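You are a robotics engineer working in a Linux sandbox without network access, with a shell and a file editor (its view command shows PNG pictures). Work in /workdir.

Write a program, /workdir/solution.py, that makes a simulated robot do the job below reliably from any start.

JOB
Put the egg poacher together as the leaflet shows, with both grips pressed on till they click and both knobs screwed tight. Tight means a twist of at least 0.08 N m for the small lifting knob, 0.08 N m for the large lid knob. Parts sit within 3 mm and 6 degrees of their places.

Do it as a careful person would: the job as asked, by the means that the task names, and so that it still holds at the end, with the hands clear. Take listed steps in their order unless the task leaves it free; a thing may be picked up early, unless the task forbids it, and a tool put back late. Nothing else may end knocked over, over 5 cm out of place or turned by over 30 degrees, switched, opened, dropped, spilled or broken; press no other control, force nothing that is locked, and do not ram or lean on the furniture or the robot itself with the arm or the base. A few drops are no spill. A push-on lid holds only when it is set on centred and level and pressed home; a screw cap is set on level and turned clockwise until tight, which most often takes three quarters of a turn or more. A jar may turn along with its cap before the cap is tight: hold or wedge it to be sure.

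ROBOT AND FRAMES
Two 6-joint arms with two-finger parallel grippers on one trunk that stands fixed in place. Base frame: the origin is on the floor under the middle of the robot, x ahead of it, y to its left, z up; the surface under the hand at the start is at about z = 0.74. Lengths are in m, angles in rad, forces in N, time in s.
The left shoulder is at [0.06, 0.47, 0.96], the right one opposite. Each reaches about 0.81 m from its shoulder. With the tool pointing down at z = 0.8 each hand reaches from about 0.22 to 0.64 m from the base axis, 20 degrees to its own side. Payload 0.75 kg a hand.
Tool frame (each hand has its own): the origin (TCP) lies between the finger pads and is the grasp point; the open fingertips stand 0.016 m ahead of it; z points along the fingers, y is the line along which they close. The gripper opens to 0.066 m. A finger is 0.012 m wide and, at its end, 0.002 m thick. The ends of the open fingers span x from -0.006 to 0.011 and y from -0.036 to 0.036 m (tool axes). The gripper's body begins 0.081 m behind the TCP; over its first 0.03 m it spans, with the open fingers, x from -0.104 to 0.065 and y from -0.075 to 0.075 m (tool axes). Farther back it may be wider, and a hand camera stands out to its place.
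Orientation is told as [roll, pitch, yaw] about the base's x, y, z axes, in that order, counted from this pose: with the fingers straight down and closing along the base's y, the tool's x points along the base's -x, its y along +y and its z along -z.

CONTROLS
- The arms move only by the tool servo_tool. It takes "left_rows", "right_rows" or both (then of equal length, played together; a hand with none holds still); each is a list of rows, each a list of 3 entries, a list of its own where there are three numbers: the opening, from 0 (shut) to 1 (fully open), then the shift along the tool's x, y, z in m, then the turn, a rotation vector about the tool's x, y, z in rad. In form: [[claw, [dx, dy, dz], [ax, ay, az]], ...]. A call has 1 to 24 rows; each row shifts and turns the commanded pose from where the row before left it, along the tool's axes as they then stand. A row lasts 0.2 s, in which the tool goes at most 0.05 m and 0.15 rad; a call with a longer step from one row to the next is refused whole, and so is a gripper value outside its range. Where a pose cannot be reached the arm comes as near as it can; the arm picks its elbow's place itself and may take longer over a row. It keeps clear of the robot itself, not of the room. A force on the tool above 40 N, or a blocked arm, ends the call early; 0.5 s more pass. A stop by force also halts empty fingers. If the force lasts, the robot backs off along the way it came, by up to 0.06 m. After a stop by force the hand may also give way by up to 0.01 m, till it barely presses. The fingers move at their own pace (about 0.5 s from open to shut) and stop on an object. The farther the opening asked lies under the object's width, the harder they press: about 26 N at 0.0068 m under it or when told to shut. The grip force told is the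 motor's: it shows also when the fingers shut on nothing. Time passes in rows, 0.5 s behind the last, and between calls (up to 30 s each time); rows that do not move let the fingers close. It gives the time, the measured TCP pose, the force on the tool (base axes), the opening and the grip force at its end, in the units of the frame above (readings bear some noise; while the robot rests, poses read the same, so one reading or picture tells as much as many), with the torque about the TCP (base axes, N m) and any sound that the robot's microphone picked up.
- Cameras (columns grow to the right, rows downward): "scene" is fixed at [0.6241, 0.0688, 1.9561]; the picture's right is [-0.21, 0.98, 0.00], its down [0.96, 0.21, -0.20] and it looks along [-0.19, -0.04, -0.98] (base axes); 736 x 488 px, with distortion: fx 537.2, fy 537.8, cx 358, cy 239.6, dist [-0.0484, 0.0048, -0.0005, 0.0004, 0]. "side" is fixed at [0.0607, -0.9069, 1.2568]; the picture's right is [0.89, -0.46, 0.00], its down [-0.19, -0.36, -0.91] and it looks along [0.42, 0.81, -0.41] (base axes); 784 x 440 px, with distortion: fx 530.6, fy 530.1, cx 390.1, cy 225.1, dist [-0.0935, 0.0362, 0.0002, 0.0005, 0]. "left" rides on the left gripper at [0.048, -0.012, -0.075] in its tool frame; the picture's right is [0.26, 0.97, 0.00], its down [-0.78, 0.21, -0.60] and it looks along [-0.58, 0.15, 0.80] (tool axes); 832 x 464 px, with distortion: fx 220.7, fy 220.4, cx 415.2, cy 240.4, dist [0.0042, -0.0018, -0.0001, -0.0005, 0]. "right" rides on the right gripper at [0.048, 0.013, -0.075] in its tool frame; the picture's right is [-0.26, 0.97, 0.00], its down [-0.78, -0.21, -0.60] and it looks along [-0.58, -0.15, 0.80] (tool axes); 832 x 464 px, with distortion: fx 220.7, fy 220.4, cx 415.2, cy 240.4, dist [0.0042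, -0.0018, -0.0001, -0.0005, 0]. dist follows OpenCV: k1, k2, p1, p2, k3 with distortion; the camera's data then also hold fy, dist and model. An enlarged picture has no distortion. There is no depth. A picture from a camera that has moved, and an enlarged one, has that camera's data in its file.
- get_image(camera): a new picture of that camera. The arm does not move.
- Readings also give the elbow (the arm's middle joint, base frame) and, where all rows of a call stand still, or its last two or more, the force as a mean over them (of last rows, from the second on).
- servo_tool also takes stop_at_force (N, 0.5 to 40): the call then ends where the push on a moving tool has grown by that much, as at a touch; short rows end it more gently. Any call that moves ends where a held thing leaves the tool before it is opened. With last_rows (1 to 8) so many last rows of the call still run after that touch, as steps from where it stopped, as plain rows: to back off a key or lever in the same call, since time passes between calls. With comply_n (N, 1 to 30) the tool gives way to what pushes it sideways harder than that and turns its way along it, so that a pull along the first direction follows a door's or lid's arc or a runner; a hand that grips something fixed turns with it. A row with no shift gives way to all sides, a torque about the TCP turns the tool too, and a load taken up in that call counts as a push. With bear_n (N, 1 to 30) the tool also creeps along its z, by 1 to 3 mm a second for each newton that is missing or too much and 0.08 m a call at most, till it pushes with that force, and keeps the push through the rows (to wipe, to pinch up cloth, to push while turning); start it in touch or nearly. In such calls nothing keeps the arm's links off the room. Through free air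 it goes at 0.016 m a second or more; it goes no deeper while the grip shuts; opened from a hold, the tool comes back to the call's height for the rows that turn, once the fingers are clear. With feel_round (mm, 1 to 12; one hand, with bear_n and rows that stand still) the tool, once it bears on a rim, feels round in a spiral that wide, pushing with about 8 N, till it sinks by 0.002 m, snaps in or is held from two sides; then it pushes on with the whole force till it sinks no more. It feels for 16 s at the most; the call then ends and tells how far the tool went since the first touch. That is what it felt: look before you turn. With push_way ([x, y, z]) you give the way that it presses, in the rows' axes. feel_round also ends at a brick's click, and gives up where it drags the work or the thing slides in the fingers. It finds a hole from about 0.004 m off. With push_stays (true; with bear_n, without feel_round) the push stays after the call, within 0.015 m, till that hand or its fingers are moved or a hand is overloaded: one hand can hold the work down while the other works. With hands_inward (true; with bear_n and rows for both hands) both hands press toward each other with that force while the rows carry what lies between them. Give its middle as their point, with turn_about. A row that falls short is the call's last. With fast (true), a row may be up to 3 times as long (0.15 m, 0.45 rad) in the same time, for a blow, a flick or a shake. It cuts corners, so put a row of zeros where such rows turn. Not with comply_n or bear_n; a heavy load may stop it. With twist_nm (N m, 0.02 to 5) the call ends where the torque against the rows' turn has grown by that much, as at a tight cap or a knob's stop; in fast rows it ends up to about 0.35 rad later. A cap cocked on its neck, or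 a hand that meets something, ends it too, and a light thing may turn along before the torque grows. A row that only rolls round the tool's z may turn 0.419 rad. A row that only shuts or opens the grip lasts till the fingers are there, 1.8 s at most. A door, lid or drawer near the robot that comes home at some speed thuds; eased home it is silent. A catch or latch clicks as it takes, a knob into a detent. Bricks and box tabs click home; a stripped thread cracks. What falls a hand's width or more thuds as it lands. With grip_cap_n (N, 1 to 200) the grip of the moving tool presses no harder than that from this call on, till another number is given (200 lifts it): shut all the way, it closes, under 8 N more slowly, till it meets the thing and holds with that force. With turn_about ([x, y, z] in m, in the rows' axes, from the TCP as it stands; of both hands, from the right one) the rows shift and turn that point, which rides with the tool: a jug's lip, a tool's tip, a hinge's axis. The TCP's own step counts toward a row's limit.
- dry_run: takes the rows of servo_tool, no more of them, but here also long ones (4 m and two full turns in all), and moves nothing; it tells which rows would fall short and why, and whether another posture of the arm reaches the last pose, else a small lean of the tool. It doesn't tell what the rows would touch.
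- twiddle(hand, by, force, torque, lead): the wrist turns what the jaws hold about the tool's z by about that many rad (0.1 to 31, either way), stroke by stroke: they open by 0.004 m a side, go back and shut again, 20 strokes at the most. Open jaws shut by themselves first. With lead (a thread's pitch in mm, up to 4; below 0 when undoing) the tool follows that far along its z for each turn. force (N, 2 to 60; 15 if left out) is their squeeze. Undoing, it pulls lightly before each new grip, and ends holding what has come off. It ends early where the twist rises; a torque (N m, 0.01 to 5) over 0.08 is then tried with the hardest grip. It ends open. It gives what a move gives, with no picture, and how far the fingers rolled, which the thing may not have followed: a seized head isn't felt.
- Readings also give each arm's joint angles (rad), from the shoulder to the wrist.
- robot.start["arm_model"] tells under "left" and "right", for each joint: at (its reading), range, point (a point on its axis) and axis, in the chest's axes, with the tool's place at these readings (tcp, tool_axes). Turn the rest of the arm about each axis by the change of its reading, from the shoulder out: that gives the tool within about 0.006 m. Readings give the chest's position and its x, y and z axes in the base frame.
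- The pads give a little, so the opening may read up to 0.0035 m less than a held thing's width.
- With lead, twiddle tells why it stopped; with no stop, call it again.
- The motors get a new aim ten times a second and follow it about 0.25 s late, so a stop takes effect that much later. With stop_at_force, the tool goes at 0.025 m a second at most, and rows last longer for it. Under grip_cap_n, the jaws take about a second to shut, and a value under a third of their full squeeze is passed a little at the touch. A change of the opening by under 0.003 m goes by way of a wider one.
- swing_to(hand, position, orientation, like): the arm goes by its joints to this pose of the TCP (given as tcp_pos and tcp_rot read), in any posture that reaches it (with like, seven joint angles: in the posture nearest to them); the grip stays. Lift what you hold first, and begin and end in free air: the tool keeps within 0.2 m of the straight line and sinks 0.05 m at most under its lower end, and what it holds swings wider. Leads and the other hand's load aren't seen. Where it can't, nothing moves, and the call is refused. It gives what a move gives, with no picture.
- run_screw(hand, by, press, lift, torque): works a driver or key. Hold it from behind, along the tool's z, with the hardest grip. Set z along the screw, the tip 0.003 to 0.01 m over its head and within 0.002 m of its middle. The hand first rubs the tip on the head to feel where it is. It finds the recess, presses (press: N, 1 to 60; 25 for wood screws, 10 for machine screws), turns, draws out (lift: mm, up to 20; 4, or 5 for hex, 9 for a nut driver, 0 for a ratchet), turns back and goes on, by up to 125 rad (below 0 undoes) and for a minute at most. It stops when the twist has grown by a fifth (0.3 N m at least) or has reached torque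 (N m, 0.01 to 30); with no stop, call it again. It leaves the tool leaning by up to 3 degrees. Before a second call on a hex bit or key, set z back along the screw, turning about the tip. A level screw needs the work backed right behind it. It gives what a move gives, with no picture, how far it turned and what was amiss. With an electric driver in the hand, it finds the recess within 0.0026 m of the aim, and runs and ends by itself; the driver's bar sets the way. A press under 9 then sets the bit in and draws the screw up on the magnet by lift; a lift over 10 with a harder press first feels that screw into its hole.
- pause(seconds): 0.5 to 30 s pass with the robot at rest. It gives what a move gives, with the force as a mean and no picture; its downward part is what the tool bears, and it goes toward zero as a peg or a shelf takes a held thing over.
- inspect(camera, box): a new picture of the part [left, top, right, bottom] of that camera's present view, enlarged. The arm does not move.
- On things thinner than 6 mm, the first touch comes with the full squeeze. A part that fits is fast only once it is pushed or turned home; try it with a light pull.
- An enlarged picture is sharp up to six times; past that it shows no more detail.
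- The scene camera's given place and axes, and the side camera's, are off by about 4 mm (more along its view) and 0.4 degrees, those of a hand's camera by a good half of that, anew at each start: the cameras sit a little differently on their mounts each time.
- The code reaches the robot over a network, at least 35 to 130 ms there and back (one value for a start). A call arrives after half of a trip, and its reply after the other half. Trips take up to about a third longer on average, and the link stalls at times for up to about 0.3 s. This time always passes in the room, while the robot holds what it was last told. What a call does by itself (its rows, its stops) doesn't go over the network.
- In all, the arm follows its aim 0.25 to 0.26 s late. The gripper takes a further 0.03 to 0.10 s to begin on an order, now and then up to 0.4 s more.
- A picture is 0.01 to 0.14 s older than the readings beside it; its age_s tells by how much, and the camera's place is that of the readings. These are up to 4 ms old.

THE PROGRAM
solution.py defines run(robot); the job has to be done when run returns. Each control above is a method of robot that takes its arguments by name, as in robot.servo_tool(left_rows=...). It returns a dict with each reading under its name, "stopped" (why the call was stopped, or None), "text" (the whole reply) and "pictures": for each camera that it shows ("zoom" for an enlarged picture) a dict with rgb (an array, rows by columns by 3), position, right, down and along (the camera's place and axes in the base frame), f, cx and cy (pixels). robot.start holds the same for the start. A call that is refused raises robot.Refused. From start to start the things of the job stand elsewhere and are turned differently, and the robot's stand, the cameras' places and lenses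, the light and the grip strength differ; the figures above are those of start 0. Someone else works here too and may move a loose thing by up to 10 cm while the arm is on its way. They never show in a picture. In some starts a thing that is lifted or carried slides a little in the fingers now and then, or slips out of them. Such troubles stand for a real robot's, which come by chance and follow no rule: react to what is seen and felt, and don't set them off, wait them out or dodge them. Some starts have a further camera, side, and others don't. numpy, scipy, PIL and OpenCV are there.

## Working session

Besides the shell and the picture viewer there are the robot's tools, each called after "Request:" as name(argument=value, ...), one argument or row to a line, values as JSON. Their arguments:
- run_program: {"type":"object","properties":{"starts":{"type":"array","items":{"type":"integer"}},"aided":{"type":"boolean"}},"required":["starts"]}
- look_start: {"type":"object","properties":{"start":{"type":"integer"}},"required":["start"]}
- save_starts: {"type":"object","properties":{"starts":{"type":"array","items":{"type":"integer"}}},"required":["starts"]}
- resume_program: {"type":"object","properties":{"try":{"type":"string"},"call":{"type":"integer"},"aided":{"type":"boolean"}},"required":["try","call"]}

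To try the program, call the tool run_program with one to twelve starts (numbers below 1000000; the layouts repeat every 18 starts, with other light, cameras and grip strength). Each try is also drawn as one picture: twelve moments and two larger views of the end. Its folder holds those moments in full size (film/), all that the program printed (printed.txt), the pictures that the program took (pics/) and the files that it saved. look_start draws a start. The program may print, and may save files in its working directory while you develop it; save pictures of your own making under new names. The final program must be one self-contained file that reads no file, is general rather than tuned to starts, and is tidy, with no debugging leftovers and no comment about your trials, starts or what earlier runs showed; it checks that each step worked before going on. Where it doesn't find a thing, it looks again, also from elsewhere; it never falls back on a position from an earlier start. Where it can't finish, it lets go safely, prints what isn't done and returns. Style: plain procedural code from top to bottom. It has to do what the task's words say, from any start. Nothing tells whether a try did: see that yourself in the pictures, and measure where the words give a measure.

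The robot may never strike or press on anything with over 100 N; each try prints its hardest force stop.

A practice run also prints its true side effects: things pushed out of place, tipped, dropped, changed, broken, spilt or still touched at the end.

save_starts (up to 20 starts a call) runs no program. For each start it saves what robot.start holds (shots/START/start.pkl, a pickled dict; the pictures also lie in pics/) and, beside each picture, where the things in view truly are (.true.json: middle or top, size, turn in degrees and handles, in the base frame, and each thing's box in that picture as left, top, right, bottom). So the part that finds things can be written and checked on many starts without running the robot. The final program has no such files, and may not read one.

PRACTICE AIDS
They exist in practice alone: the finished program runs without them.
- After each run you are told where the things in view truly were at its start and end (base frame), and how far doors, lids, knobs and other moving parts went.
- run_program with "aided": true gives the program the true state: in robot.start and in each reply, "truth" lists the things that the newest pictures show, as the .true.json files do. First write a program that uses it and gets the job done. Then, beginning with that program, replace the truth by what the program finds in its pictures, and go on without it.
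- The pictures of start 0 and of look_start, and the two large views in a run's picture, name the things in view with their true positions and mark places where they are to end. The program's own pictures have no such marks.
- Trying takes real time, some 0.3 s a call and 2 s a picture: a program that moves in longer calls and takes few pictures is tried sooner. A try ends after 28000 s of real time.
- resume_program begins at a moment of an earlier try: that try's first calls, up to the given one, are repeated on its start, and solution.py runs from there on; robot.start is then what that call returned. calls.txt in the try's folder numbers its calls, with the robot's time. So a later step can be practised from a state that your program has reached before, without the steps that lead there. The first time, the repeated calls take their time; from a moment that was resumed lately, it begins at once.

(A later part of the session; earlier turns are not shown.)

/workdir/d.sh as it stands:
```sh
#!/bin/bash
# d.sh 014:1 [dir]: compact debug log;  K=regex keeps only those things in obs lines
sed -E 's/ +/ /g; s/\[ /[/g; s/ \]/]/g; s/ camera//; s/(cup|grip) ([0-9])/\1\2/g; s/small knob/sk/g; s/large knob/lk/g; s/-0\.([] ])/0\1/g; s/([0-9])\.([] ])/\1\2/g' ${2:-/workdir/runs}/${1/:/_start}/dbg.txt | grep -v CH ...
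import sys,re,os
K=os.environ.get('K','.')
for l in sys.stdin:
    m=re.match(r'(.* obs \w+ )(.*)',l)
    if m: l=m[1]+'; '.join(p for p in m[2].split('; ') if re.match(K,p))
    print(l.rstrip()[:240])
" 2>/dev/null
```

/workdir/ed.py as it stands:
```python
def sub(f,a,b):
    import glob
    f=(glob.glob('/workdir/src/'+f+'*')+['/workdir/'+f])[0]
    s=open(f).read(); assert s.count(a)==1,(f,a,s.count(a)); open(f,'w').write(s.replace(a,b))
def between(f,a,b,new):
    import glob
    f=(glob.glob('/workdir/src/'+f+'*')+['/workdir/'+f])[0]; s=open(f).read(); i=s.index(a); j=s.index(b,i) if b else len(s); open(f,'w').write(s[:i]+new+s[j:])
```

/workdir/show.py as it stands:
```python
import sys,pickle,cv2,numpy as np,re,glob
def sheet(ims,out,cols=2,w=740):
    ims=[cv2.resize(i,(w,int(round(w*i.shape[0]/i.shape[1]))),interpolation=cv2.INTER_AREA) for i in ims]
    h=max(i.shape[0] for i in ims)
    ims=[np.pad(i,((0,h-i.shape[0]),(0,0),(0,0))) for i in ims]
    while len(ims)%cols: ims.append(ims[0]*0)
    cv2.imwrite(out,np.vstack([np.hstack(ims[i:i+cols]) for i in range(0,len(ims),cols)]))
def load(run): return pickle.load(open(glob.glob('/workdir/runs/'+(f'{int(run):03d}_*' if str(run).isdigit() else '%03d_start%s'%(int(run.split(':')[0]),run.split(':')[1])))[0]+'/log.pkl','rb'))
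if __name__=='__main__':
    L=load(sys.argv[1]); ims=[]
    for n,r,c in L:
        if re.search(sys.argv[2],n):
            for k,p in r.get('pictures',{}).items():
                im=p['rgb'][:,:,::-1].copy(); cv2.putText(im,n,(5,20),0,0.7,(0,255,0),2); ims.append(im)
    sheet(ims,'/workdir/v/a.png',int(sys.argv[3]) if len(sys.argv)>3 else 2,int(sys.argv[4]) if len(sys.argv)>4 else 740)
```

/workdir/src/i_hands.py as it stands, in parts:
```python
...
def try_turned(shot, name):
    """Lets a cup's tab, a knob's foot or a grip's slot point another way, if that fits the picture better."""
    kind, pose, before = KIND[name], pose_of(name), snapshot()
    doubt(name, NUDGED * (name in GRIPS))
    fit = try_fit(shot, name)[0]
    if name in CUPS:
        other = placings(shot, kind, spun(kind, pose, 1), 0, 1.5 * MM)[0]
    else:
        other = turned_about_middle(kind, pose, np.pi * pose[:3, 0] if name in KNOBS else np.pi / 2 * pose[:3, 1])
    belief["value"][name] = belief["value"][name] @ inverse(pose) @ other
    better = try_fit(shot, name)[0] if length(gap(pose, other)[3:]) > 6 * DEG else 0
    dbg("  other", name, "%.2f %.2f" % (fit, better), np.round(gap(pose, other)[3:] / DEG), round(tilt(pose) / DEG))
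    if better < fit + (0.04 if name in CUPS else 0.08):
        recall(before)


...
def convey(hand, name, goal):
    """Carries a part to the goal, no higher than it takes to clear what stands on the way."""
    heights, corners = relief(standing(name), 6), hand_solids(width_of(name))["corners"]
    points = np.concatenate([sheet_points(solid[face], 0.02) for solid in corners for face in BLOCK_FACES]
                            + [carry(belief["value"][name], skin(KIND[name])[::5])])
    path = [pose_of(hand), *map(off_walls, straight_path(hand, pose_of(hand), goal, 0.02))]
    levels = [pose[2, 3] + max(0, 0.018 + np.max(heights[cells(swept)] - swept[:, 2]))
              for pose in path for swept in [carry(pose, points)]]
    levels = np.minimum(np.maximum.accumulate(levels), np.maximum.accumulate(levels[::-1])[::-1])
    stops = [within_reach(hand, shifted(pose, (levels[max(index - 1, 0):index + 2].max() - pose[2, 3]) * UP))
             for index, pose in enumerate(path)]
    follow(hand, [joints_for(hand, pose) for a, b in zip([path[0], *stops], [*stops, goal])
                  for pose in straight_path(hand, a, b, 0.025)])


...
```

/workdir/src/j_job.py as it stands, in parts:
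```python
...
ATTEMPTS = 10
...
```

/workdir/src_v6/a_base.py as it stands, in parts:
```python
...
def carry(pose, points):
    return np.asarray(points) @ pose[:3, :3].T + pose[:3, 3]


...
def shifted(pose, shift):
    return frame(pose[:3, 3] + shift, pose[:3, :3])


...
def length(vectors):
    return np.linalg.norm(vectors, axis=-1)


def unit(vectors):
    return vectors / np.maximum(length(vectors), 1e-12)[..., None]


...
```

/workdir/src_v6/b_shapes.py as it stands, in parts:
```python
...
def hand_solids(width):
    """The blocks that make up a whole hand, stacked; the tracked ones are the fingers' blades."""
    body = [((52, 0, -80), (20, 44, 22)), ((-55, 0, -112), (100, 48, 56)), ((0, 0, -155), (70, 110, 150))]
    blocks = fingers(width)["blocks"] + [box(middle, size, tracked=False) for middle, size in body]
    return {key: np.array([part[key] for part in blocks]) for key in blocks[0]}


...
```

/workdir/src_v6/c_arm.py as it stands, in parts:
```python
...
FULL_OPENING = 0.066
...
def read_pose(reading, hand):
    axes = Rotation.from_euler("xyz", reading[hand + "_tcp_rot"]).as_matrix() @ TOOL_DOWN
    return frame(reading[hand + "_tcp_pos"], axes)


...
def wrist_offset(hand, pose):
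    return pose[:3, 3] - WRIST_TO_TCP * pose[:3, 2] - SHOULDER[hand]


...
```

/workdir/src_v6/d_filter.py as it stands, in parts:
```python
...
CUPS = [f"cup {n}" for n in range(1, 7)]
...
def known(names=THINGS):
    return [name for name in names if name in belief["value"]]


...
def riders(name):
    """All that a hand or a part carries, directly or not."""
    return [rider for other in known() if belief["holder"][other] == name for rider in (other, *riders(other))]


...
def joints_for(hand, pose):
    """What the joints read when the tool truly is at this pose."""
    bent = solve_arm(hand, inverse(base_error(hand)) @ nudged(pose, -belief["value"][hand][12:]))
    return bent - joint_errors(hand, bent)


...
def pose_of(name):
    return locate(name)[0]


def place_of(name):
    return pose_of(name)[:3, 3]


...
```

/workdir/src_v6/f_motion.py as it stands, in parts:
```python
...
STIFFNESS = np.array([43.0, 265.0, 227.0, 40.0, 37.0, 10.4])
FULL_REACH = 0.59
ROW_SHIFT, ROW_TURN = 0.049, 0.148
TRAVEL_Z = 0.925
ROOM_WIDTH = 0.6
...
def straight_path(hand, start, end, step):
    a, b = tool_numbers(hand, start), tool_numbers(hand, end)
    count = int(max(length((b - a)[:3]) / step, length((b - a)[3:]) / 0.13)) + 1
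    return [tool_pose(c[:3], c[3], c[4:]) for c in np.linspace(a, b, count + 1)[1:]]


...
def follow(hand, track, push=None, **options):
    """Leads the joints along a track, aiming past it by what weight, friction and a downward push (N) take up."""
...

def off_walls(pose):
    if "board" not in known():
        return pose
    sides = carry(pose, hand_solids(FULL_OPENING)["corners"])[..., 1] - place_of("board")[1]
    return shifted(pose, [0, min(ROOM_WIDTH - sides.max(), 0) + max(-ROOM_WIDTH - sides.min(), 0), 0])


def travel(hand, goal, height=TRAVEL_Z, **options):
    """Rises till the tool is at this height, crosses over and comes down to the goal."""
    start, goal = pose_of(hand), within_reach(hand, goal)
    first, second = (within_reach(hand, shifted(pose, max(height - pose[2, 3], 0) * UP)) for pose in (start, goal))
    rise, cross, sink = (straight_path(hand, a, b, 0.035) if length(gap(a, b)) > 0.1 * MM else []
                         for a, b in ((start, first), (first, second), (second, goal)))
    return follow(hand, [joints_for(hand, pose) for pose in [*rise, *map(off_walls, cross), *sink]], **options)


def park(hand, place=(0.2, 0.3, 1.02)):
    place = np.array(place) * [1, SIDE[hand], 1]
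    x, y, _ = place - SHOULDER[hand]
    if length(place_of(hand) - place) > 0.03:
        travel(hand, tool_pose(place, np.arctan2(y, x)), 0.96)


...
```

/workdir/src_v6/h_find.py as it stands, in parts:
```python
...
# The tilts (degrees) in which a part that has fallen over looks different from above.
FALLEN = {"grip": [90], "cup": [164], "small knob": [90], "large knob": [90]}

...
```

```bash
cd /workdir && cat src/j_job.py devtail.py e_drop.py
```

```text
# ---------------------------------------------------------------- the job

# For each kind of part: what it sits on, how far out and how high (mm), in which directions and turned by how much.
SEATS = {"grip": ("pan", 150, 50.7, (0, 180), (0, 180)),
         "plate": ("pan", 0, 47.1, range(0, 360, 15), (0,)),
         "small knob": ("plate", 0, 15.2, range(0, 360, 15), (0,)),
         "cup": ("plate", 76, -24.4, range(30, 360, 60), (0,)),
         "lid": ("pan", 0, 56.5, range(0, 360, 15), (0,)),
         "large knob": ("lid", 0, 60.8, range(0, 360, 15), (0,))}

# The cups are set this far inward in their holes, so that the lid clears their tabs.
CUP_INSET = 0.9 * MM
THREAD_LENGTH = 6 * MM
TIGHT_TWIST = 0.16
ATTEMPTS = 10


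def free_seats(name):
    """The part's base, and the poses in its frame where the part may sit."""
    base, out, height, ways, spins = SEATS[KIND[name]]
    seats = [frame(axes=turn_z(way * DEG)) @ frame([out * MM, 0, height * MM], turn_z(spin * DEG))
             for way in ways for spin in spins]
    taken = [belief["value"][other] for other in known()
             if other != name and KIND[other] == KIND[name] and mounted(other)]
    return base, [seat for seat in seats if all(length(seat[:3, 3] - pose[:3, 3]) > 0.02 for pose in taken)]


def seat_poses(name):
    base, seats = free_seats(name)
    return [level(pose_of(base)) @ seat for seat in seats]


def mounted(name):
    return belief["holder"][name] == SEATS[KIND[name]][0]


def seat_miss(name):
    """How far a part is beside and above its nearest seat, and how far it is tilted and turned from it."""
    miss = min((gap(seat, pose_of(name)) for seat in seat_poses(name)),
               key=lambda miss: length(miss[:3]) + 0.01 * length(miss[3:]))
    return np.array([length(miss[:2]), miss[2], length(miss[3:5]), abs(miss[5])])


def fetch_pan():
    """Slides the pan nearer by its rim if it stands too far from one of the arms."""
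    cost, hand, hold, shift = plan_slide()
    if cost > 2 * EASY:
        return
    dbg("SLIDE", hand, "cost %.1f" % cost, shift / MM, hold[:3, 3] / MM)
    park(OTHER[hand])
    travel(hand, backed(pose_of("pan") @ hold, 0.04), opening=0.025)
    expect(glance(hand, "pan"), "pan")
    settle(hand, pose_of("pan") @ hold, 2 * MM)
    before = pose_of(hand)
    go(hand, shifted(before, shift), 0.005, opening=0)
    belief["value"]["pan"] = shifted(pose_of("pan"), (place_of(hand) - before[:3, 3]) * [1, 1, 0])
    doubt("pan", 3 * LOOSE)
    play(hand, [], opening=0.025)
    withdraw(hand)
    expect(glance(hand, "pan"), "pan")


def set_on(name, limits, biases=0):
    """Takes a part to a seat, by way of the board if need be, and checks it against the limits of its seat_miss."""
    fetch_pan()
    cost, hand, hold, index = plan_move(name, seat_poses(name), biases)
    if cost > 2 * EASY:
        put_on_board(name, seat_poses(name))
        stand_upright(name)
        cost, hand, hold, index = plan_move(name, seat_poses(name), biases)
    if cost > USABLE:
        raise Mishap(f"no hand can bring the {name} to its place")
    dbg("PLAN", name, hand, "cost %.1f pitch %.0f" % (cost, np.arctan2(-hold[2, 0], -hold[2, 2]) / DEG))
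    base, seats = free_seats(name)
    deliver(hand, name, hold, base, seats[index] @ frame([-CUP_INSET * (name in CUPS), 0, 0]))
    fit = fit_of(name, *glance(hand, base), unseen=1)
    dbg("MISS", name, seat_miss(name) / UN[1:5], drive["heard"])
    if name not in GRIPS and (fit < 0.42 or np.any(np.abs(seat_miss(name)) > np.multiply(limits, [MM, MM, DEG, DEG]))):
        hand_over(name, None, HANDLED)
        if fit < 0.6:
            forget(name)
        raise Mishap(f"the {name} does not sit in its place")


def get_bearings():
    """Finds the parts, and learns from a few views how each arm is bent."""
    survey("board", *LARGE)
    for hand in HANDS:
        for place, yaw in (((0.32, 0.22, 1.06), 0), ((0.4, 0.3, 0.93), 0.6), ((0.42, 0.2, 0.92), -2.0)):
            travel(hand, tool_pose(np.array(place) * [1, SIDE[hand], 1], yaw * SIDE[hand]), opening=FULL_OPENING)
            glance(hand)
        park(hand)


def find_slot(name):
    """Settles in which face a grip has its slot, from a look at both sides and the width that the fingers felt."""
    faces = []
    for side in (-1, 1):
        cost, hand, pose = plan_view(name, UP + 0.7 * side * np.cross(pose_of(name)[:3, 1], UP))
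        dbg("VIEW", name, hand, "cost %.1f" % cost, pose[:3, 3])
        if cost < EASY:
            park(OTHER[hand])
            travel(hand, pose, opening=FULL_OPENING)
            examine(hand, name)
            faces += slot_faces(close_up(hand, name, pose_of(name)), name)
    dbg("FACES", [(f.round(1).tolist(), round(float(c), 2)) for f, c in faces])
    pose, felt = pose_of(name), belief["felt"].get(name, 0) / MM

    def likelihood(roll):
        slot = -(pose[:3, :3] @ turn([0, roll, 0]))[:, 2]
        seen = sum(2.5 * clear - 0.4 for out, clear in faces if out @ slot > 0.7)
        fits_width = abs(felt - (25 if abs(slot[2]) > 0.7 else 21)) < 2
        return seen + fits_width - 0.1 * slot[2] + 0.25 * np.cos(2 * roll)

    pose = turned_about_middle("grip", pose, max(np.radians([0, 90, 180, 270]), key=likelihood) * pose[:3, 1])
    if abs(pose[:3, 2] @ pose_of(name)[:3, 2]) < 0.5:
        doubt(name, NUDGED)
    belief["value"][name] = pose @ frame(axes=turn_z(np.pi * (pose[2, 0] < -0.7)))


def stand_upright(name):
    """Finds a part if it is missing, and rights it if it has fallen over."""
    if name not in known():
        survey(name)
    for _ in range(6):
        if name in GRIPS and belief["holder"][name] is None:
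            find_slot(name)
        if not posture(name):
            return
        put_on_board(name)
    raise Mishap(f"the {name} does not stay upright")


def fit_grip(name):
    if not mounted(name):
        stand_upright(name)
        set_on(name, (3, 3, 6, 6))


def fit_cover(name):
    """Lays the plate or the lid into the pan."""
    if not mounted(name):
        stand_upright(name)
        set_on(name, (4, 2.5, 1.5, 180))


def sweep(name, plan, start, end, centre, shift=0):
    """The track on which the hand of a plan swings round a knob from one yaw to another, shifting as it goes."""
    hand, pitch, _, _ = plan
    return [joints_for(hand, frame(centre + share * shift) @ hold_pose(name, start + share * (end - start), pitch))
            for share in np.linspace(0, 1, int(abs(end - start) / 0.135) + 3)[1:]]


def stroke(name, plan, shift, push, **options):
    """Grips a mounted knob, turns it clockwise and brings the open hand back; tells whether the twist stopped it."""
    hand, pitch, first, last = plan
    centre = place_of(name)
    settle(hand, frame(centre) @ hold_pose(name, first, pitch), 2.5 * MM)
    before = pose_of(hand)
    reply = follow(hand, sweep(name, plan, first, last, centre, shift), push, opening=0, **options)
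    turned, gripped = -gap(before, pose_of(hand))[5], holds(hand, name)
    centre[:2] = (pose_of(hand) @ inverse(hold_pose(name, 0, pitch)))[:2, 3]
    follow(hand, sweep(name, plan, first - turned, first, centre), opening=width_of(name) + 14 * MM)
    dbg("stroke %.0f of %.0f" % (turned / DEG, (first - last) / DEG), reply[hand + "_force"], reply[hand + "_ft_torque"], reply[hand + "_grip_width"])
    return gripped and bool(reply["stopped"])


def reach_knob(name):
    """Brings the open hand that turns this knob best around it, and returns the plan for its strokes."""
    plan = hand, pitch, first, _ = plan_strokes(name)
    dbg("STROKES", hand, np.array(plan[1:]) / DEG)
    park(OTHER[hand])
    travel(hand, frame(place_of(name) + 0.03 * UP) @ hold_pose(name, first, pitch), place_of(name)[2] + 0.08,
           opening=width_of(name) + 14 * MM)
    expect(glance(hand, "pan"), "pan")
    settle(hand, frame(place_of(name) + 0.018 * UP) @ hold_pose(name, first, pitch), 4 * MM)
    return plan


def rescue_knob(name):
    """Takes the plate out again if the knob has fallen through it, and the knob out of the pan."""
    def under_plate():
        middle = carry(pose_of(name), SHAPES[name]["middle"])
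        return in_pan(name) and not belief["holder"][name] and relief(standing(name), 1)[cells(middle)] < place_of("plate")[2]

    if mounted("plate") and (name not in known() or under_plate()):
        if name in known():
            forget(name)
        put_on_board("plate", seat_poses("plate"))
    stand_upright(name)
    if in_pan(name) and not belief["holder"][name] and not mounted("plate"):
        put_on_board(name, seat_poses("plate"))
        stand_upright(name)
    fit_cover("plate")


def fit_knob(name):
    base, _, height, _, _ = SEATS[name]
    if not mounted(name):
        if base == "plate":
            rescue_knob(name)
        stand_upright(name)
        set_on(name, (3, 8.5, 8, 180))
        believe(name, frame((height * MM + np.clip(seat_miss(name)[1], 0, THREAD_LENGTH)) * UP),
                [0.1 * MM, 0.1 * MM, MM, 0.1 * DEG, 0.1 * DEG, 0], base)
    plan = hand, _, first, last = reach_knob(name)
    anchor, stops = place_of("pan"), 0
    for _ in range(40):
        home = seat_miss(name)[1] < 0.8 * MM
        shift = np.clip((anchor - place_of(name)) * [1, 1, 0], -2.5 * MM, 2.5 * MM)
        stops += stroke(name, plan, shift, 2 + 2 * home, **{"twist_nm": TIGHT_TWIST} if home else {})
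        jostled(base)
        doubt(name, [0, 0, 0.4 * MM, 0, 0, 0])
        doubt(base, [0, 0, 0, 0, 0, 15 * DEG * home])
        views = glance(hand, base)
        expect(views, "pan")
        if fit_of(name, *views, unseen=1) < 0.3:
            forget(name)
            raise Mishap(f"the {name} came off its stud")
        dbg("gap %.2f" % (seat_miss(name)[1] / MM), "base", seat_miss(base) / UN[1:5], "pan", (place_of("pan") - anchor) / MM)
        if stops == 2:
            return withdraw(hand)
    raise Mishap(f"the {name} does not get tight")


def swing_cover(knob, plan, angle):
    """Lifts the plate or the lid a little by its knob, turns it clockwise and sets it down in the pan's middle."""
    name, (hand, pitch, first, last), deeper = SEATS[knob][0], plan, 2 * MM * UP
    start, seat = (first + last + angle) / 2, frame(SEATS[name][2] * MM * UP, turn_z(heading(belief["value"][name]) - angle))

    def tool(height):
        return shifted(level(pose_of("pan")) @ seat, height * MM * UP) @ inverse(belief["value"][name])

    yaw = heading(pose_of(hand) @ inverse(hold_pose(knob, 0, pitch)))
    follow(hand, sweep(knob, plan, start + wrapped(yaw - start), start, place_of(knob)))
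    settle(hand, frame(place_of(knob) - deeper) @ hold_pose(knob, start, pitch), 1.5 * MM)
    hand_over(name, hand, HANDLED)
    try:
        lifted = shifted(pose_of(hand), 7 * MM * UP)
        go(hand, shifted(lifted, 3 * MM * UP), 0.003, opening=0)
        settle(hand, lifted, 2 * MM)
        inward = (place_of("pan") - place_of(name)) * [1, 1, 0]
        follow(hand, sweep(knob, plan, start, start - angle, place_of(knob) - deeper, inward))
        jostled("pan")
        doubt_turn(name, angle / 5)
        check_load(hand, name, "pan")
        rep("swung0", hand, name, level(pose_of("pan")) @ seat)
        settle(hand, tool(4), 1.1 * MM, place_of(name))
        rep("swung", hand, name, level(pose_of("pan")) @ seat)
        go(hand, tool(0), 0.001, place_of(name), push=3)
    finally:
        hand_over(name, "pan", HANDLED)
    play(hand, [], opening=width_of(knob) + 14 * MM)
    expect(glance(hand, name), name)


def turn_cover(knob, angle):
    """Turns the plate or the lid clockwise by its knob, and leaves it in the middle of the pan."""
    name = SEATS[knob][0]
    plan = hand, _, first, last = reach_knob(knob)
    for count in range(8):
        if angle < 2.5 * DEG and seat_miss(name)[0] < (1.3 + count / 5) * MM:
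            break
        before = heading(belief["value"][name])
        swing_cover(knob, plan, np.clip(angle, 0, first - last + 6 * DEG))
        angle += wrapped(heading(belief["value"][name]) - before) * (name == "plate")
        dbg(name, "left %.1f" % (angle / DEG), seat_miss(name) / UN[1:5])
    withdraw(hand)
    glance(hand, name)


def plate_skew():
    """How far the plate has to turn clockwise for its holes to stand to the grips as in the leaflet."""
    return (heading(belief["value"]["plate"]) + 3.5 * DEG) % (60 * DEG) - 3.5 * DEG


def askew_cups(strict):
    limits = [2.6 * MM, 2 * MM, 3 * DEG, 3.5 * DEG] if strict else [2.9 * MM, 2.7 * MM, 5 * DEG, 5.3 * DEG]
    return [name for name in CUPS if not mounted(name) or np.any(seat_miss(name) > limits)]


def out_of_reach(name):
    """Whether the plate has to turn for a hand to take this cup off it, or for that hand to reach a free hole."""
    cost, hand, _, _ = plan_rest(name)
    holds = [choice for choice in hold_choices(name) if hand in (choice[0], None)]
    return mounted(name) and cost > 2 * EASY or hold_costs(name, holds, seat_poses(name), 4 * MM).min() > EASY


def fit_cups():
    """Fills the holes that the hands reach, and turns the plate on for the others, until all sits true."""
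    for count in range(24):
        skew, loose = plate_skew(), [name for hand in HANDS for name in held_by(hand)] or askew_cups(count < 14)
        if (skew > 2.5 * DEG or seat_miss("plate")[0] > 2.2 * MM) and not any(map(held_by, HANDS)):
            turn_cover("small knob", skew)
            continue
        if not loose:
            return
        for name in loose:
            stand_upright(name)
            if in_pan(name) and not belief["holder"][name]:
                hand_over(name, "plate", LOOSE)
        loose = [name for name in loose if mounted(name) and seat_miss(name)[1] > 4 * MM] or loose
        # The far holes come first, since the near ones stay within reach when the plate turns.
        biases = {name: [-10 * seat[0, 3] for seat in seat_poses(name)] for name in loose}
        plans = {name: plan_move(name, seat_poses(name), biases[name]) for name in loose}
        name = min(loose, key=lambda name: plans[name][0] + 1.5 * (plans[name][1] == "right"))
        dbg("CUPS", "; ".join("%s %.1f %s" % (n, p[0], p[1]) for n, p in plans.items()), "|", "; ".join("%s" % np.round(seat_miss(n) / UN[1:5], 1) for n in CUPS if mounted(n)))
        stuck = count == 0 and name in belief["lost"]
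        if plans[name][0] > 2 * EASY and belief["holder"][name] not in HANDS and (stuck or out_of_reach(name)):
            turn_cover("small knob", skew + 60 * DEG)
        else:
            set_on(name, (4, 3, 5, 20), biases[name])
    raise Mishap("the cups do not sit true")


def fit_lid():
    """Puts the lid on. If that went wrong before, the lid is put aside and the cups are looked at and set right."""
    stand_upright("lid")
    if not mounted("lid") and ("lid" in belief["lost"] or in_pan("lid") or askew_cups(False)):
        if belief["holder"]["lid"] or in_pan("lid", 0.2):
            put_on_board("lid", seat_poses("lid"))
        for name in known(CUPS):
            shot = close_up("scene", name, pose_of(name))
            doubt(name, LOOSE)
            try_turned(shot, name)
            if fit_of(name, observe(shot, nearby(place_of(name))), unseen=1) < POOR_FIT:
                forget(name)
        fit_cups()
    fit_cover("lid")


def check_all():
    """Centres the lid if need be, and looks from above whether all parts sit in their places."""
    if seat_miss("lid")[0] > 2.5 * MM:
        turn_cover("large knob", 0)
    for hand in HANDS:
        park(hand)
    expect([observe(close_up("scene", "pan", pose_of("pan")), THINGS[1:])], "pan", "lid")
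    for name in THINGS[2:]:
        if np.any(np.abs(seat_miss(name)[:3]) > [3 * MM, 3 * MM, 6 * DEG]):
            raise Mishap(f"the {name} is out of its place")


STEPS = [("finding the parts", get_bearings),
         ("pressing on the first grip", fit_grip, "grip 1"),
         ("pressing on the second grip", fit_grip, "grip 2"),
         ("laying in the cup plate", fit_cover, "plate"),
         ("screwing on the lifting knob", fit_knob, "small knob"),
         ("setting in the cups", fit_cups),
         ("putting on the lid", fit_lid),
         ("screwing on the lid knob", fit_knob, "large knob"),
         ("the last check", check_all)]


def persist(step, *names):
    """Does a step; after a mishap it looks at everything anew and tries again, as long as it is getting on."""
    failures = collections.Counter()
    while True:
        try:
            if failures:
                recover()
            return step(*names)
        except Mishap as mishap:
            dbg("MISHAP", mishap)
            failures[len(riders("pan"))] += 1
            if max(failures.values()) == ATTEMPTS:
                raise
            print(f"Trying again: {mishap}.")


def clear_hands():
    for hand in HANDS:
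        try:
            for name in held_by(hand):
                put_on_board(name)
            if drive[hand]["opening"] == 0:
                play(hand, [], opening=grip_width(hand) + 0.01)
            park(hand)
        except Mishap as mishap:
            print(f"The {hand} hand is not clear: {mishap}.")


def run(robot):
    start_belief(robot.start)
    start_drive(robot)
    for index, (_, step, *names) in enumerate(STEPS):
        try:
            persist(step, *names)
        except (Mishap, robot.Refused) as trouble:
            print(f"Stopped: {trouble}. Not done: {', '.join(entry[0] for entry in STEPS[index:])}.")
            break
    else:
        print("The poacher is put together.")
    clear_hands()


# ---- development wrapper
import pickle, time, traceback, os, copy
np.set_printoptions(precision=2, suppress=True, linewidth=200)
UN = np.repeat([MM, DEG], 3)
DEV = {"n": 0, "truth": []}
TK={'poaching pan':'pan','cup plate':'plate','poaching cup':'cup','poacher lid':'lid','pan grip':'grip','small lifting knob':'small knob','large lid knob':'large knob','long beech board':'board'}
def dbg(*a):
    with open("dbg.txt", "a") as f: print("[%d %.0fs]" % (DEV["n"], belief["reading"]["time_s"] if belief else 0), *a, file=f)
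def _pack(r):
    r = dict(r)
    if r.get("pictures"): r["pictures"] = {k: dict(p, rgb=cv2.imencode(".png", p["rgb"])[1]) for k, p in r["pictures"].items()}
    return r
class Proxy:
    def __init__(s, robot):
        s.robot, s.start, s.Refused = robot, robot.start, robot.Refused
        s.f = open("rec.pkl", "wb"); pickle.dump(("start", {}, _pack(robot.start)), s.f)
    def __getattr__(s, name):
        def call(**kw):
            DEV["n"] += 1
            r = getattr(s.robot, name)(**kw)
            pickle.dump((name, kw, _pack(r)), s.f); s.f.flush()
            extra = [x for x in r["text"].split("\n") if not x.startswith(("left_", "right_", "chest", "time", "taken", "left joints allow", "right joints allow", "stops so far", "stopped")) and "of its own" not in x]
            if extra or r["stopped"]: dbg("  >>", name, r["stopped"], extra)
            if r.get("pictures") and "truth" in r: DEV["truth"] = r["truth"]
            return r
        return call
def truth_init(truth):
    for t in truth:
        n = [n for n in THINGS if KIND[n] == TK[t['name']] and n not in belief["value"]][0]
        R = turn_z((t['yaw']+90*('board' in t['name']))*DEG) @ turn([0, np.pi/2*(t['tilt'] == 90), 0]); loose = 0 < t['tilt'] < 80
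        T = frame(np.array(t['centre']) - R @ UP*t['size'][2]/2, R)
        if t['tilt'] == 0: T[2, 3] = t['foot_top_z'][0]
        believe(n, T, [1*MM+loose*4*MM]*2+[(3 if loose else 0.3)*MM]+[(5 if loose else 0.1)*DEG]*2+[1*DEG])
def rep(tag,h,n,goal): dbg(tag,'d',np.round(gap(goal,pose_of(n))/UN,1),'F',belief['reading'][h+'_force'],belief['reading'][h+'_ft_torque'],'w',grip_width(h))
def zoomat(cam,p,size):
    robot=drive['robot']
    if cam not in DEV: DEV[cam]=robot.get_image(camera=cam)['pictures'][cam]
    pic=DEV[cam]; sh=make_shot('scene',pic); q=carry(inverse(camera_pose(pic)),p); c=project(sh,q); r=size/q[2]*sh['focal'][0]*np.array([1.5,1])
    robot.inspect(camera=cam,box=[int(x) for x in np.r_[np.maximum(c-r,0),np.minimum(c+r,sh['size'])]])
def calibrate(robot):
    start_belief(robot.start); start_drive(robot); truth_init(robot.start['truth'])
    for h in HANDS: observe(make_shot(h,robot.start['pictures'][h]),THINGS[1:]+[h])
    for h in HANDS: park(h)
    for h in HANDS:
        for p,y in(([0.4,0.3,0.92],0.6),([0.42,0.2,0.9],-2.0)):
            travel(h,tool_pose(np.array(p)*[1,SIDE[h],1],y*SIDE[h]),0.9); glance(h)
        park(h)
def checkpoint(name):
    state = dict(belief={k: v for k, v in belief.items() if k != "reading"}, drive={k: v for k, v in drive.items() if k != "robot"})
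    pickle.dump(state, open("ck_%s.pkl" % name, "wb")); dbg("CHECKPOINT", name, "call", DEV["n"])
def restore(robot, path, n=0):
    DEV["n"] = n
    state = pickle.load(open(path, "rb")); belief["missed"] = set(); belief["felt"] = {}; belief.update(state["belief"], reading=robot.start); drive.update(state["drive"], robot=robot); take_reading(robot.start)
def save_overlay(shot, lines, label):
    im = np.uint8(255*(shot['image'][:, :, ::-1]/255).clip(0, 1)**0.75).copy()
    for n, l in lines.items():
        for p, w in zip(l['pixels'], l['on edge']):
            cv2.circle(im, tuple(np.int32(p*16)), 10, (0, 255, 0) if w > 0.25 else (255, 0, 255), -1, cv2.LINE_AA, 4)
    os.makedirs("ov", exist_ok=True); cv2.imwrite("ov/%03d.jpg" % DEV["n"], im, [1, 92])
_observe = observe
def observe(shot, names):
    before = {n: pose_of(n) for n in names}; L = _observe(shot, names)
    dbg("  obs", shot["camera"][:5].strip() + "Z" * (not shot["dist"].any()), "; ".join("%s %.2f/%d" % (n, l["on edge"].mean(), 10*l["share"]) + (" d%s" % np.round(gap(before[n], pose_of(n))/UN, 1) if np.abs(gap(before[n], pose_of(n))/UN).max() > 0.8 else "") for n, l in L.items()))
    save_overlay(shot, L, "")
    return L
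_persist = persist
def persist(step, *names):
    dbg("STEP", step.__name__, *names); checkpoint("%s%s" % (step.__name__, "".join(names).replace(" ", "")))
    if step.__name__ in globals().get("STOP_AT", ()): raise Mishap("dev stop")
    return _persist(step, *names)
def resume_at(robot, run, ck, n):
    import glob
    restore(robot, glob.glob('/workdir/runs/%s/ck_%s.pkl' % (run, ck))[0], n)
    k = [i for i, e in enumerate(STEPS) if e[1].__name__ + "".join(e[2:]).replace(" ", "") == ck][0]
    try:
        for e in STEPS[k:]: persist(*e[1:])
    except Mishap as m: print(m)
    clear_hands()
_run = run
def run(robot):
    t = time.time(); c = time.process_time()
    try: _run(Proxy(robot))
    except Exception: dbg(traceback.format_exc()); print(traceback.format_exc()[-600:])
    try: dbg("FINAL", "; ".join("%s %s" % (n, np.round(seat_miss(n) / UN[1:5], 1)) for n in THINGS[2:] if mounted(n)), "skew %.1f" % (plate_skew() / DEG))
    except Exception: pass
    dbg("END real %.0f cpu %.0f" % (time.time()-t, time.process_time()-c))

# development only: lets go of chosen parts on the way, to exercise the recovery
import re
_DROPS = [{"grip": 0.35, "cup": 0.8, "large knob": 0.5}, {"small knob": 0.85, "lid": 0.3}, {"grip": 1.0, "cup": 1.0, "large knob": 1.0},
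          {"small knob": 0.4, "cup": 0.4, "lid": 1.0}, {"grip": 0.7, "small knob": 1.0, "lid": 0.7}, {"cup": 0.65, "large knob": 0.8, "plate": 0.8}]
_convey = convey
_state = {"seen": collections.Counter()}
def convey(hand, name, goal):
    if "plan" not in _state:
        m = re.search(r"start(\d+)", os.getcwd())
        n = int(m[1]) if m else int(abs(drive["robot"].start["left_force"][0] * 10 + drive["robot"].start["left_tcp_pos"][0] * 1e4))
        _state["plan"] = dict(_DROPS[n % 6]); dbg("DROPPLAN", os.getcwd(), _state["plan"])
    kind = KIND[name]; _state["seen"][kind] += 1
    if kind in _state["plan"] and _state["seen"][kind] >= (3 if kind == "cup" else 1):
        f = _state["plan"].pop(kind)
        global follow
        keep = follow
        follow = lambda h, track, **o: keep(h, track[:max(2, int(round(f * len(track))))], **o)
        try: _convey(hand, name, goal)
        finally: follow = keep
        dbg("DROP", name, f, place_of(name) / MM); print("test drop", name)
        play(hand, [], opening=width_of(name) + 0.012); play(hand, [], opening=0)
        raise Mishap("test drop")
    _convey(hand, name, goal)
```

```bash
cd /workdir && cp -r src src_v7 && cat cm.py el.py replay.py | head -90; ls runs | tail -30 | tr '\n' ' '; df -h . | tail -1
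```

```text
import sys
exec(open('/workdir/dev.py').read())
import pickle,glob
np.set_printoptions(precision=2,suppress=True,linewidth=200)
for d in sorted(glob.glob('/workdir/runs/%s'%sys.argv[1])):
    f=open(d+'/rec.pkl','rb'); i=-1; D={h:[] for h in HANDS}
    while True:
        try: n,kw,r=pickle.load(f)
        except Exception: break
        i+=1
        if n in('start','servo_tool'): last=r; li=i
        for h in HANDS:
            if n=='start' or kw.get('camera')==h:
                p=r['pictures'].get(h) or r['pictures']['zoom']; D[h].append((i,li,read_pose(last,h),camera_pose(p)))
    for h in HANDS:
        A=np.concatenate([np.c_[T[:3,:3],np.eye(3)] for _,_,T,C in D[h]]); b=np.concatenate([C[:3,3]-T[:3,3] for _,_,T,C in D[h]])
        x=np.linalg.lstsq(A,b,rcond=None)[0]; res=(b-A@x).reshape(-1,3)/MM
        rv=np.array([turn_vector((T[:3,:3].T@C[:3,:3])@(D[h][0][2][:3,:3].T@D[h][0][3][:3,:3]).T) for _,_,T,C in D[h]])/DEG
        same=[length(res[k]-res[k-1]) for k in range(1,len(res)) if D[h][k][1]==D[h][k-1][1]]
        print(d[14:],h,'tool',x[:3]/MM,'base',x[3:]/MM,'rms',res.std(0),'start',res[0],'rot',rv.mean(0),rv.std(0),'p50/95/max',np.percentile(length(res),[50,95,100]),'same',np.percentile(same,[50,95]))
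import pickle,numpy as np,glob,re,sys
for d in sorted(glob.glob('runs/%s_start*'%sys.argv[1])):
    f=open(d+'/rec.pkl','rb'); i=-1; E=[]
    by=float(re.search(r'find board \S+ \(array\(\[ *[-\d.]+, *([-\d.]+)',open(d+'/dbg.txt').read())[1])/1000
    while True:
        try: n,kw,r=pickle.load(f)
        except Exception: break
        i+=1
        if 'left_elbow' in r: E.append([i,*r['left_elbow'],*r['right_elbow']])
    E=np.array(E); k=E[:,2].argmax(); m=E[:,5].argmin()
    print(d[5:],'L %d %.3f x%.2f'%(E[k,0],E[k,2]-by,E[:,1].min()),'R %d %.3f x%.2f'%(E[m,0],by-E[m,5],E[:,4].min()),end=' | ')
"""replay.py RUN [hook.py]: runs the current src on the recorded replies of a run; log in /tmp/rp/RUN/dbg.txt"""
import sys, os, glob, pickle, shutil
os.environ['OMP_NUM_THREADS']='1'; os.environ['OPENBLAS_NUM_THREADS']='1'
for _f in sorted(glob.glob('/workdir/src/*.py'))+['/workdir/devtail.py']: exec(compile(open(_f).read(),_f,'exec'))
def records(path):
    f=open(glob.glob('/workdir/runs/'+path)[0]+'/rec.pkl','rb'); out=[]
    while True:
        try: out.append(pickle.load(f))
        except Exception: return out
def unpacked(r):
    return dict(r,pictures={k:dict(p,rgb=cv2.imdecode(p['rgb'],1)) for k,p in r['pictures'].items()}) if r.get('pictures') else r
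class End(BaseException): pass
def key(kw):
    h=[k for k in kw if k.endswith('_rows')][0]; return h, kw[h][0][0]==0
class Replay:
    class Refused(Exception): pass
    def __init__(s,recs,last=10**9): s.recs=recs[:last+1]; s.i=0; s.start=s.last=unpacked(recs[0][2]); s.key=None; s.off=0
    def step(s):
        s.i+=1; DEV['n']=s.i+s.off
        if s.i>=len(s.recs): raise End
        n,kw,r=s.recs[s.i]
        if n=='servo_tool': s.last=r; s.key=key(kw)
        return unpacked(r)
    def peek(s):
        if s.i+1>=len(s.recs): raise End
        return s.recs[s.i+1]
    def servo_tool(s,**kw):
        if key(kw)!=s.key:
            while s.peek()[0]=='servo_tool' and key(s.peek()[1])!=key(kw): take_reading(s.step())
        if s.peek()[0]=='servo_tool' and key(s.peek()[1])==key(kw): return s.step()
        return s.last
    def get_image(s,camera):
        while not(s.peek()[0]=='get_image' and s.peek()[1]['camera']==camera):
            n=s.peek()[0]; r=s.step()
            if n=='servo_tool': take_reading(r)
        return s.step()
    def inspect(s,camera,box):
        j=s.i+1; best=None
        for k in list(range(s.i+1,min(s.i+30,len(s.recs))))+list(range(s.i,0,-1))[:30]:
            if s.recs[k][0]=='inspect' and all(s.recs[m][0]=='inspect' for m in range(min(k,s.i+1),max(k,s.i)+1)):
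                d=np.abs(np.array(s.recs[k][1]['box'])-box).sum()
                if best is None or d<best[0]: best=d,k
        if best is None: raise End
        if best[1]>s.i: s.i=best[1]; DEV['n']=s.i+s.off
        return unpacked(s.recs[best[1]][2])
Proxy=lambda r:r
def replay(name,last=10**9):
    name=name.replace(':','_start')
    d='/tmp/rp/'+name; shutil.rmtree(d,ignore_errors=True); os.makedirs(d); os.chdir(d); DEV['n']=0
    try: run(Replay(records(name),last))
    except End: pass
if __name__=='__main__':
    if len(sys.argv)>2 and sys.argv[2].endswith('.py'): exec(open('/workdir/'+sys.argv[2]).read())
    else: replay(sys.argv[1],*map(int,sys.argv[2:]))
020_start13 020_start14 020_start16 020_start3 020_start4 020_start5 020_start6 020_start9 021_start17 021_start19 021_start20 021_start22 021_start25 021_start26 021_start27 021_start29 021_start31 021_start32 021_start33 021_start34 022_start0 022_start1 022_start10 022_start12 022_start14 022_start2 022_start3 022_start4 022_start5 022_start6 /dev/vda        252G   31G   52G  38% /
```

```bash
cd /workdir && python3 cm.py '022_start1' | cut -c1-330; python3 cm.py '021_start2[05]' | cut -c1-330; python3 el.py 021; echo; ./d.sh 022:14 | grep -i -n 'blocked' | head -5 | cut -c1-250
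```

```text
022_start1 left tool [ 47.63 -12.7  -75.  ] base [-0.32  1.14 -0.85] rms [0.22 0.2  0.25] start [-0.05 -0.19  0.19] rot [ 0.   -0.02 -0.04] [0.06 0.07 0.05] p50/95/max [0.29 0.77 1.11] same [0.1  0.77]
022_start1 right tool [ 47.7   12.6  -75.02] base [ 0.65 -0.18  0.19] rms [0.18 0.18 0.31] start [-0.06 -0.07 -0.2 ] rot [-0.    0.01 -0.02] [0.07 0.07 0.05] p50/95/max [0.25 0.49 2.44] same [0.12 0.18]
021_start20 left tool [ 47.7  -12.67 -74.96] base [-0.14  0.94 -0.64] rms [0.2  0.17 0.24] start [ 0.17 -0.13  0.09] rot [ 0.01 -0.08  0.03] [0.06 0.05 0.05] p50/95/max [0.28 0.63 1.03] same [0.1  0.24]
021_start20 right tool [ 47.7   12.55 -75.08] base [ 0.48 -0.23  0.04] rms [0.17 0.15 0.21] start [-0.27 -0.2   0.07] rot [0.02 0.02 0.07] [0.04 0.06 0.05] p50/95/max [0.27 0.46 0.77] same [0.1  0.15]
021_start25 left tool [ 47.68 -12.62 -74.94] base [-0.54 -0.69 -0.61] rms [0.16 0.19 0.27] start [-0.28 -0.06  0.15] rot [-0.    0.03  0.02] [0.05 0.06 0.04] p50/95/max [0.29 0.58 1.3 ] same [0.1  0.22]
021_start25 right tool [ 47.7   12.58 -74.96] base [-0.2   0.48  0.14] rms [0.19 0.19 0.27] start [0.32 0.05 0.08] rot [-0.03 -0.06  0.05] [0.07 0.08 0.03] p50/95/max [0.28 0.58 1.33] same [0.1 0.3]
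021_start17 L 23 0.510 x0.00 R 169 0.556 x0.01 | 021_start19 L 395 0.529 x0.01 R 464 0.533 x0.01 | 021_start20 L 773 0.532 x0.01 R 728 0.534 x0.01 | 021_start22 L 28 0.459 x0.01 R 178 0.611 x0.01 | 021_start25 L 495 0.511 x0.01 R 542 0.558 x0.01 | 021_start26 L 455 0.481 x0.01 R 118 0.584 x0.01 | 021_start27 L 95 0.515 x-0.04 R 571 0.558 x0.00 | 021_start29 L 66 0.525 x0.01 R 40 0.538 x0.01 | 021_start31 L 536 0.510 x0.01 R 121 0.555 x0.01 | 021_start32 L 650 0.519 x0.01 R 172 0.552 x0.01 | 021_start33 L 76 0.517 x-0.04 R 562 0.550 x0.01 | 021_start34 L 489 0.541 x0.01 R 489 0.526 x0.01 | 
660:[871 1083s] >> servo_tool stopped in row 10 (left hand): the arm was blocked (upper arm on something outside); the commanded pose is now the measured one ['the left upper arm leant on something, up to 45 N', 'hardest press of base, trunk or
661:[871 1086s] MISHAP stopped in row 10 (left hand): the arm was blocked (upper arm on something outside); the commanded pose is now the measured one
662:[872 1086s] >> servo_tool stopped in row 2 (left hand): the arm was blocked (upper arm on something outside); the commanded pose is now the measured one ['the left upper arm leant on something, up to 38 N', 'hardest press of base, trunk or 
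663:[872 1086s] MISHAP stopped in row 2 (left hand): the arm was blocked (upper arm on something outside); the commanded pose is now the measured one
664:[873 1086s] >> servo_tool stopped in row 2 (left hand): the arm was blocked; the commanded pose is now the measured one ['the left upper arm leant on something, up to 39 N', 'hardest press of base, trunk or arm so far: 39 N']
```

```bash
cd /workdir && cat > /tmp/e2.py <<'E'
exec(open('/workdir/dev.py').read())
import pickle,sys
np.set_printoptions(precision=3,suppress=True,linewidth=200)
for run,calls,h in (('021_start22',range(174,181),'right'),('021_start26',range(116,120),'right'),('022_start14',range(868,873),'left')):
    f=open('/workdir/runs/%s/rec.pkl'%run,'rb'); i=-1
    while i<calls[-1]:
        n,kw,r=pickle.load(f); i+=1
        if i in calls and n=='servo_tool':
            T=read_pose(r,h); w=wrist_offset(h,T); print(run,i,np.array(r[h+'_elbow']),T[:3,3],'r %.3f z %.3f'%(length(w[:2]),w[2]))
E
python3 /tmp/e2.py; grep -h 'find board' runs/021_start22/dbg.txt runs/021_start26/dbg.txt runs/022_start14/dbg.txt; ./d.sh 021:22 | grep -E '^\[17[0-9] ' | cut -c1-150
```

```text
021_start22 176 [ 0.013 -0.531  1.255] [ 0.207 -0.299  1.017] r 0.216 z 0.256
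021_start22 177 [ 0.013 -0.531  1.255] [ 0.207 -0.299  1.017] r 0.216 z 0.256
021_start22 178 [ 0.008 -0.537  1.253] [ 0.207 -0.299  1.017] r 0.216 z 0.256
021_start22 179 [ 0.008 -0.537  1.253] [ 0.207 -0.299  1.017] r 0.216 z 0.256
021_start26 118 [ 0.011 -0.529  1.258] [ 0.198 -0.299  1.024] r 0.222 z 0.263
022_start14 868 [0.087 0.485 1.264] [0.299 0.492 0.833] r 0.188 z 0.050
022_start14 870 [0.035 0.458 1.262] [0.296 0.496 0.876] r 0.186 z 0.094
022_start14 871 [-0.081  0.563  1.215] [0.209 0.372 1.019] r 0.128 z 0.253
022_start14 872 [-0.083  0.565  1.214] [0.211 0.376 1.024] r 0.129 z 0.258
[3 6s] find board 0.90 (array([438.,  74., 740.]), 0, 1, 0)
[3 6s] find board 0.82 (array([480.,  54., 740.]), 0, 1, 0)
[3 6s] find board 0.86 (array([528.,  24., 740.]), 0, 1, 0)
[171 216s] obs sceneZ pan 0.83/3; plate 0.91/4; grip2 1.00/10; cup5 1.00/2
[172 216s] obs left pan 0.84/1; plate 0.94/4; cup2 0.86/1; sk 0.81/9; left 0.93/4
[174 218s] obs sceneZ pan 0.83/3; plate 0.92/4 d[0.1 0 1 0 -0.1 0]; grip2 1.00/10; cup5 1.00/3
[175 218s] obs left pan 0.85/1; plate 0.92/4; cup2 0.71/0; sk 0.88/10; left 0.91/4
[177 221s] lined d [0.8 0.4 20.4 0.2 -0.4 0] F [0.7, -0.6, 0.0] [0.07, 0.01, -0.04] w 0.0185
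[178 223s] enter d [-1.6 -0.3 11.5 -0.2 0 -0.1] F [0.1, -0.6, 0.5] [0.07, 0.03, 0.03] w 0.0185
[179 225s] push3 d [-2.4 1.7 0 0.1 0.2 -0.1] F [-0.9, 3.7, 4.0] [-0.11, -0.06, -0.05] w 0.0185
```

```bash
cd /workdir && ls shots | wc -l; python3 - <<'E'
import json,glob,re
out=[]
for d in glob.glob('shots/*'):
    fs=glob.glob(d+'/**/*scene*.true.json',recursive=True)
    t=json.load(open(fs[0])); t=t if isinstance(t,list) else t.get('things',t)
    b=[x for x in t if 'board' in x['name']][0]
    out.append((int(re.sub(r'\D','',d)),[round(v,3) for v in b['centre'][:2]],b['yaw']))
print(sorted(out)); print(sorted({x['name'] for x in t}))
E
grep -h 'find board' runs/021_*/dbg.txt | sed -E 's/.*array\(\[([^]]*)\].*/\1/' | tr '\n' ';'
```

```text
18
[(0, [0.478, 0.033], -91.0), (1, [0.463, 0.006], -90.0), (2, [0.469, 0.002], -88.0), (3, [0.47, 0.025], -90.0), (4, [0.428, 0.077], -90.0), (5, [0.52, 0.075], -90.0), (6, [0.47, 0.025], -90.0), (7, [0.484, 0.024], -88.0), (8, [0.479, 0.062], -90.0), (9, [0.465, 0.02], -90.0), (10, [0.477, 0.023], -92.0), (11, [0.483, 0.005], -89.0), (12, [0.467, 0.025], -89.0), (13, [0.478, 0.017], -88.0), (14, [0.52, 0.025], -90.0), (15, [0.52, 0.025], -90.0), (16, [0.466, 0.003], -91.0), (17, [0.47, 0.025], -90.0)]
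['cup plate', 'large lid knob', 'long beech board', 'pan grip', 'poacher lid', 'poaching cup', 'poaching pan', 'small lifting knob']
479.,  23., 740.;455.,   4., 740.;466.,   3., 740.;438.,  74., 740.;495.,  26., 740.;480.,  54., 740.;462.,  22., 740.;491.,   5., 740.;480.,  26., 740.;521.,  19., 740.;530.,  17., 740.;457.,  -7., 740.;
```

```bash
cd /workdir && cat > /tmp/ed1.py <<'E'
import sys; sys.path.insert(0,'/workdir')
from ed import *
between('f_','def off_walls(pose):','def travel(','''def off_walls(hand, pose):
    """The pose moved so that neither the hand nor the elbow, which swings back as the arm folds, meets a wall."""
    wrist = wrist_offset(hand, pose) * [1, 1, 0]
    pose = shifted(pose, max(FOLDED_REACH - length(wrist), 0) * unit(wrist))
    if "board" not in known():
        return pose
    sides = carry(pose, hand_solids(FULL_OPENING)["corners"])[..., 1] - place_of("board")[1]
    return shifted(pose, [0, min(ROOM_WIDTH - sides.max(), 0) + max(-ROOM_WIDTH - sides.min(), 0), 0])


''')
sub('f_','FULL_REACH = 0.59\n','FOLDED_REACH, FULL_REACH = 0.22, 0.59\n')
sub('f_','''    return follow(hand, [joints_for(hand, pose) for pose in [*rise, *map(off_walls, cross), *sink]], **options)''',
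'''    path = rise + [off_walls(hand, pose) for pose in cross] + sink
    return follow(hand, [joints_for(hand, pose) for pose in path], **options)''')
sub('i_','''    path = [pose_of(hand), *map(off_walls, straight_path(hand, pose_of(hand), goal, 0.02))]''',
'''    path = [pose_of(hand)] + [off_walls(hand, pose) for pose in straight_path(hand, pose_of(hand), goal, 0.02)]''')
sub('f_','place=(0.2, 0.3, 1.02)','place=(0.2, 0.26, 1.0)')
sub('j_','''            failures[len(riders("pan"))] += 1
            if max(failures.values()) == ATTEMPTS:''','''            failures[len(riders("pan"))] += 4 if "blocked" in str(mishap) else 1
            if max(failures.values()) >= ATTEMPTS:''')
sub('h_','''FALLEN = {"grip": [90], "cup": [164], "small knob": [90], "large knob": [90]}''','''FALLEN = {"grip": [90], "cup": [164, 58, -58], "small knob": [90, 180], "large knob": [90, 180]}''')
sub('i_','(0.04 if name in CUPS else 0.08)','(0.015 if name in CUPS else 0.08)')
E
python3 /tmp/ed1.py; ./d.sh 022:14 | grep -E 'DROP|MISHAP|find |REST' | sed -n '14,60p' | cut -c1-140
```

```text
[16 6s] find lk 0.91 (array([391., -17., 752]), -1, 1, 0)
[48 69s] DROPPLAN /workdir/runs/022_start14 {'grip': 1.0, 'cup': 1.0, 'lk': 1.0}
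[50 79s] DROP grip1 1.0 [569.53 178.82 838.11]
[52 82s] MISHAP test drop
[58 91s] find grip1 0.99 (array([562., 221., 751]), -94, 1, 0)
[80 113s] REST grip1 left cost 15.2 [445.77 406.02 775.16] 180 180
[111 153s] find grip1 0.98 (array([446., 407., 751]), -29, 1, 0)
[132 173s] REST grip1 left cost 5.2 [445.64 406.11 775.53] 180 122
[160 211s] find grip1 0.98 (array([451., 420., 764]), 62, 90, 0)
[181 229s] REST grip1 left cost 0.3 [445.47 406.16 761.17] 90 40
[206 261s] find grip1 0.97 (array([448., 412., 754]), -87, 20, 10)
[553 739s] DROP cup5 1.0 [482.43 26.88 821.02]
[555 741s] MISHAP test drop
[562 752s] find cup5 0.99 (array([483., 20., 774]), -180, 0, 18)
[758 972s] DROP lk 1.0 [553.8 19.96 901.41]
[760 975s] MISHAP test drop
[770 982s] find lk 0.60 None
[778 982s] find lk 0.60 None
[788 995s] find lk 0.60 None
[796 995s] find lk 0.60 None
[803 995s] find lk 0.60 None
[812 1017s] find lk 0.62 (array([554., 111., 840]), 0, 17, 26)
[816 1029s] MISHAP the lk is not where it was
[827 1036s] find lk 0.70 None
[830 1046s] MISHAP the lk is not where it was
[839 1052s] find lk 0.60 None
[847 1052s] find lk 0.60 None
[857 1066s] find lk 0.60 None
[865 1066s] find lk 0.63 (array([308., 491., 760]), -34, 90, 0)
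[866 1066s] REST lk left cost 1.4 [414.76 405.72 756.72] 90 15
[869 1081s] MISHAP the lk is not where it was
[871 1086s] MISHAP stopped in row 10 (left hand): the arm was blocked (upper arm on something outside); the commanded pose is now the measur
[872 1086s] MISHAP stopped in row 2 (left hand): the arm was blocked (upper arm on something outside); the commanded pose is now the measure
[873 1088s] MISHAP stopped in row 2 (left hand): the arm was blocked; the commanded pose is now the measured one
[874 1088s] MISHAP stopped in row 3 (left hand): the arm was blocked (upper arm on something outside); the commanded pose is now the measure
[875 1089s] MISHAP stopped in row 3 (left hand): the arm was blocked (upper arm on something outside); the commanded pose is now the measure
[876 1090s] MISHAP stopped in row 2 (left hand): the arm was blocked; the commanded pose is now the measured one
```

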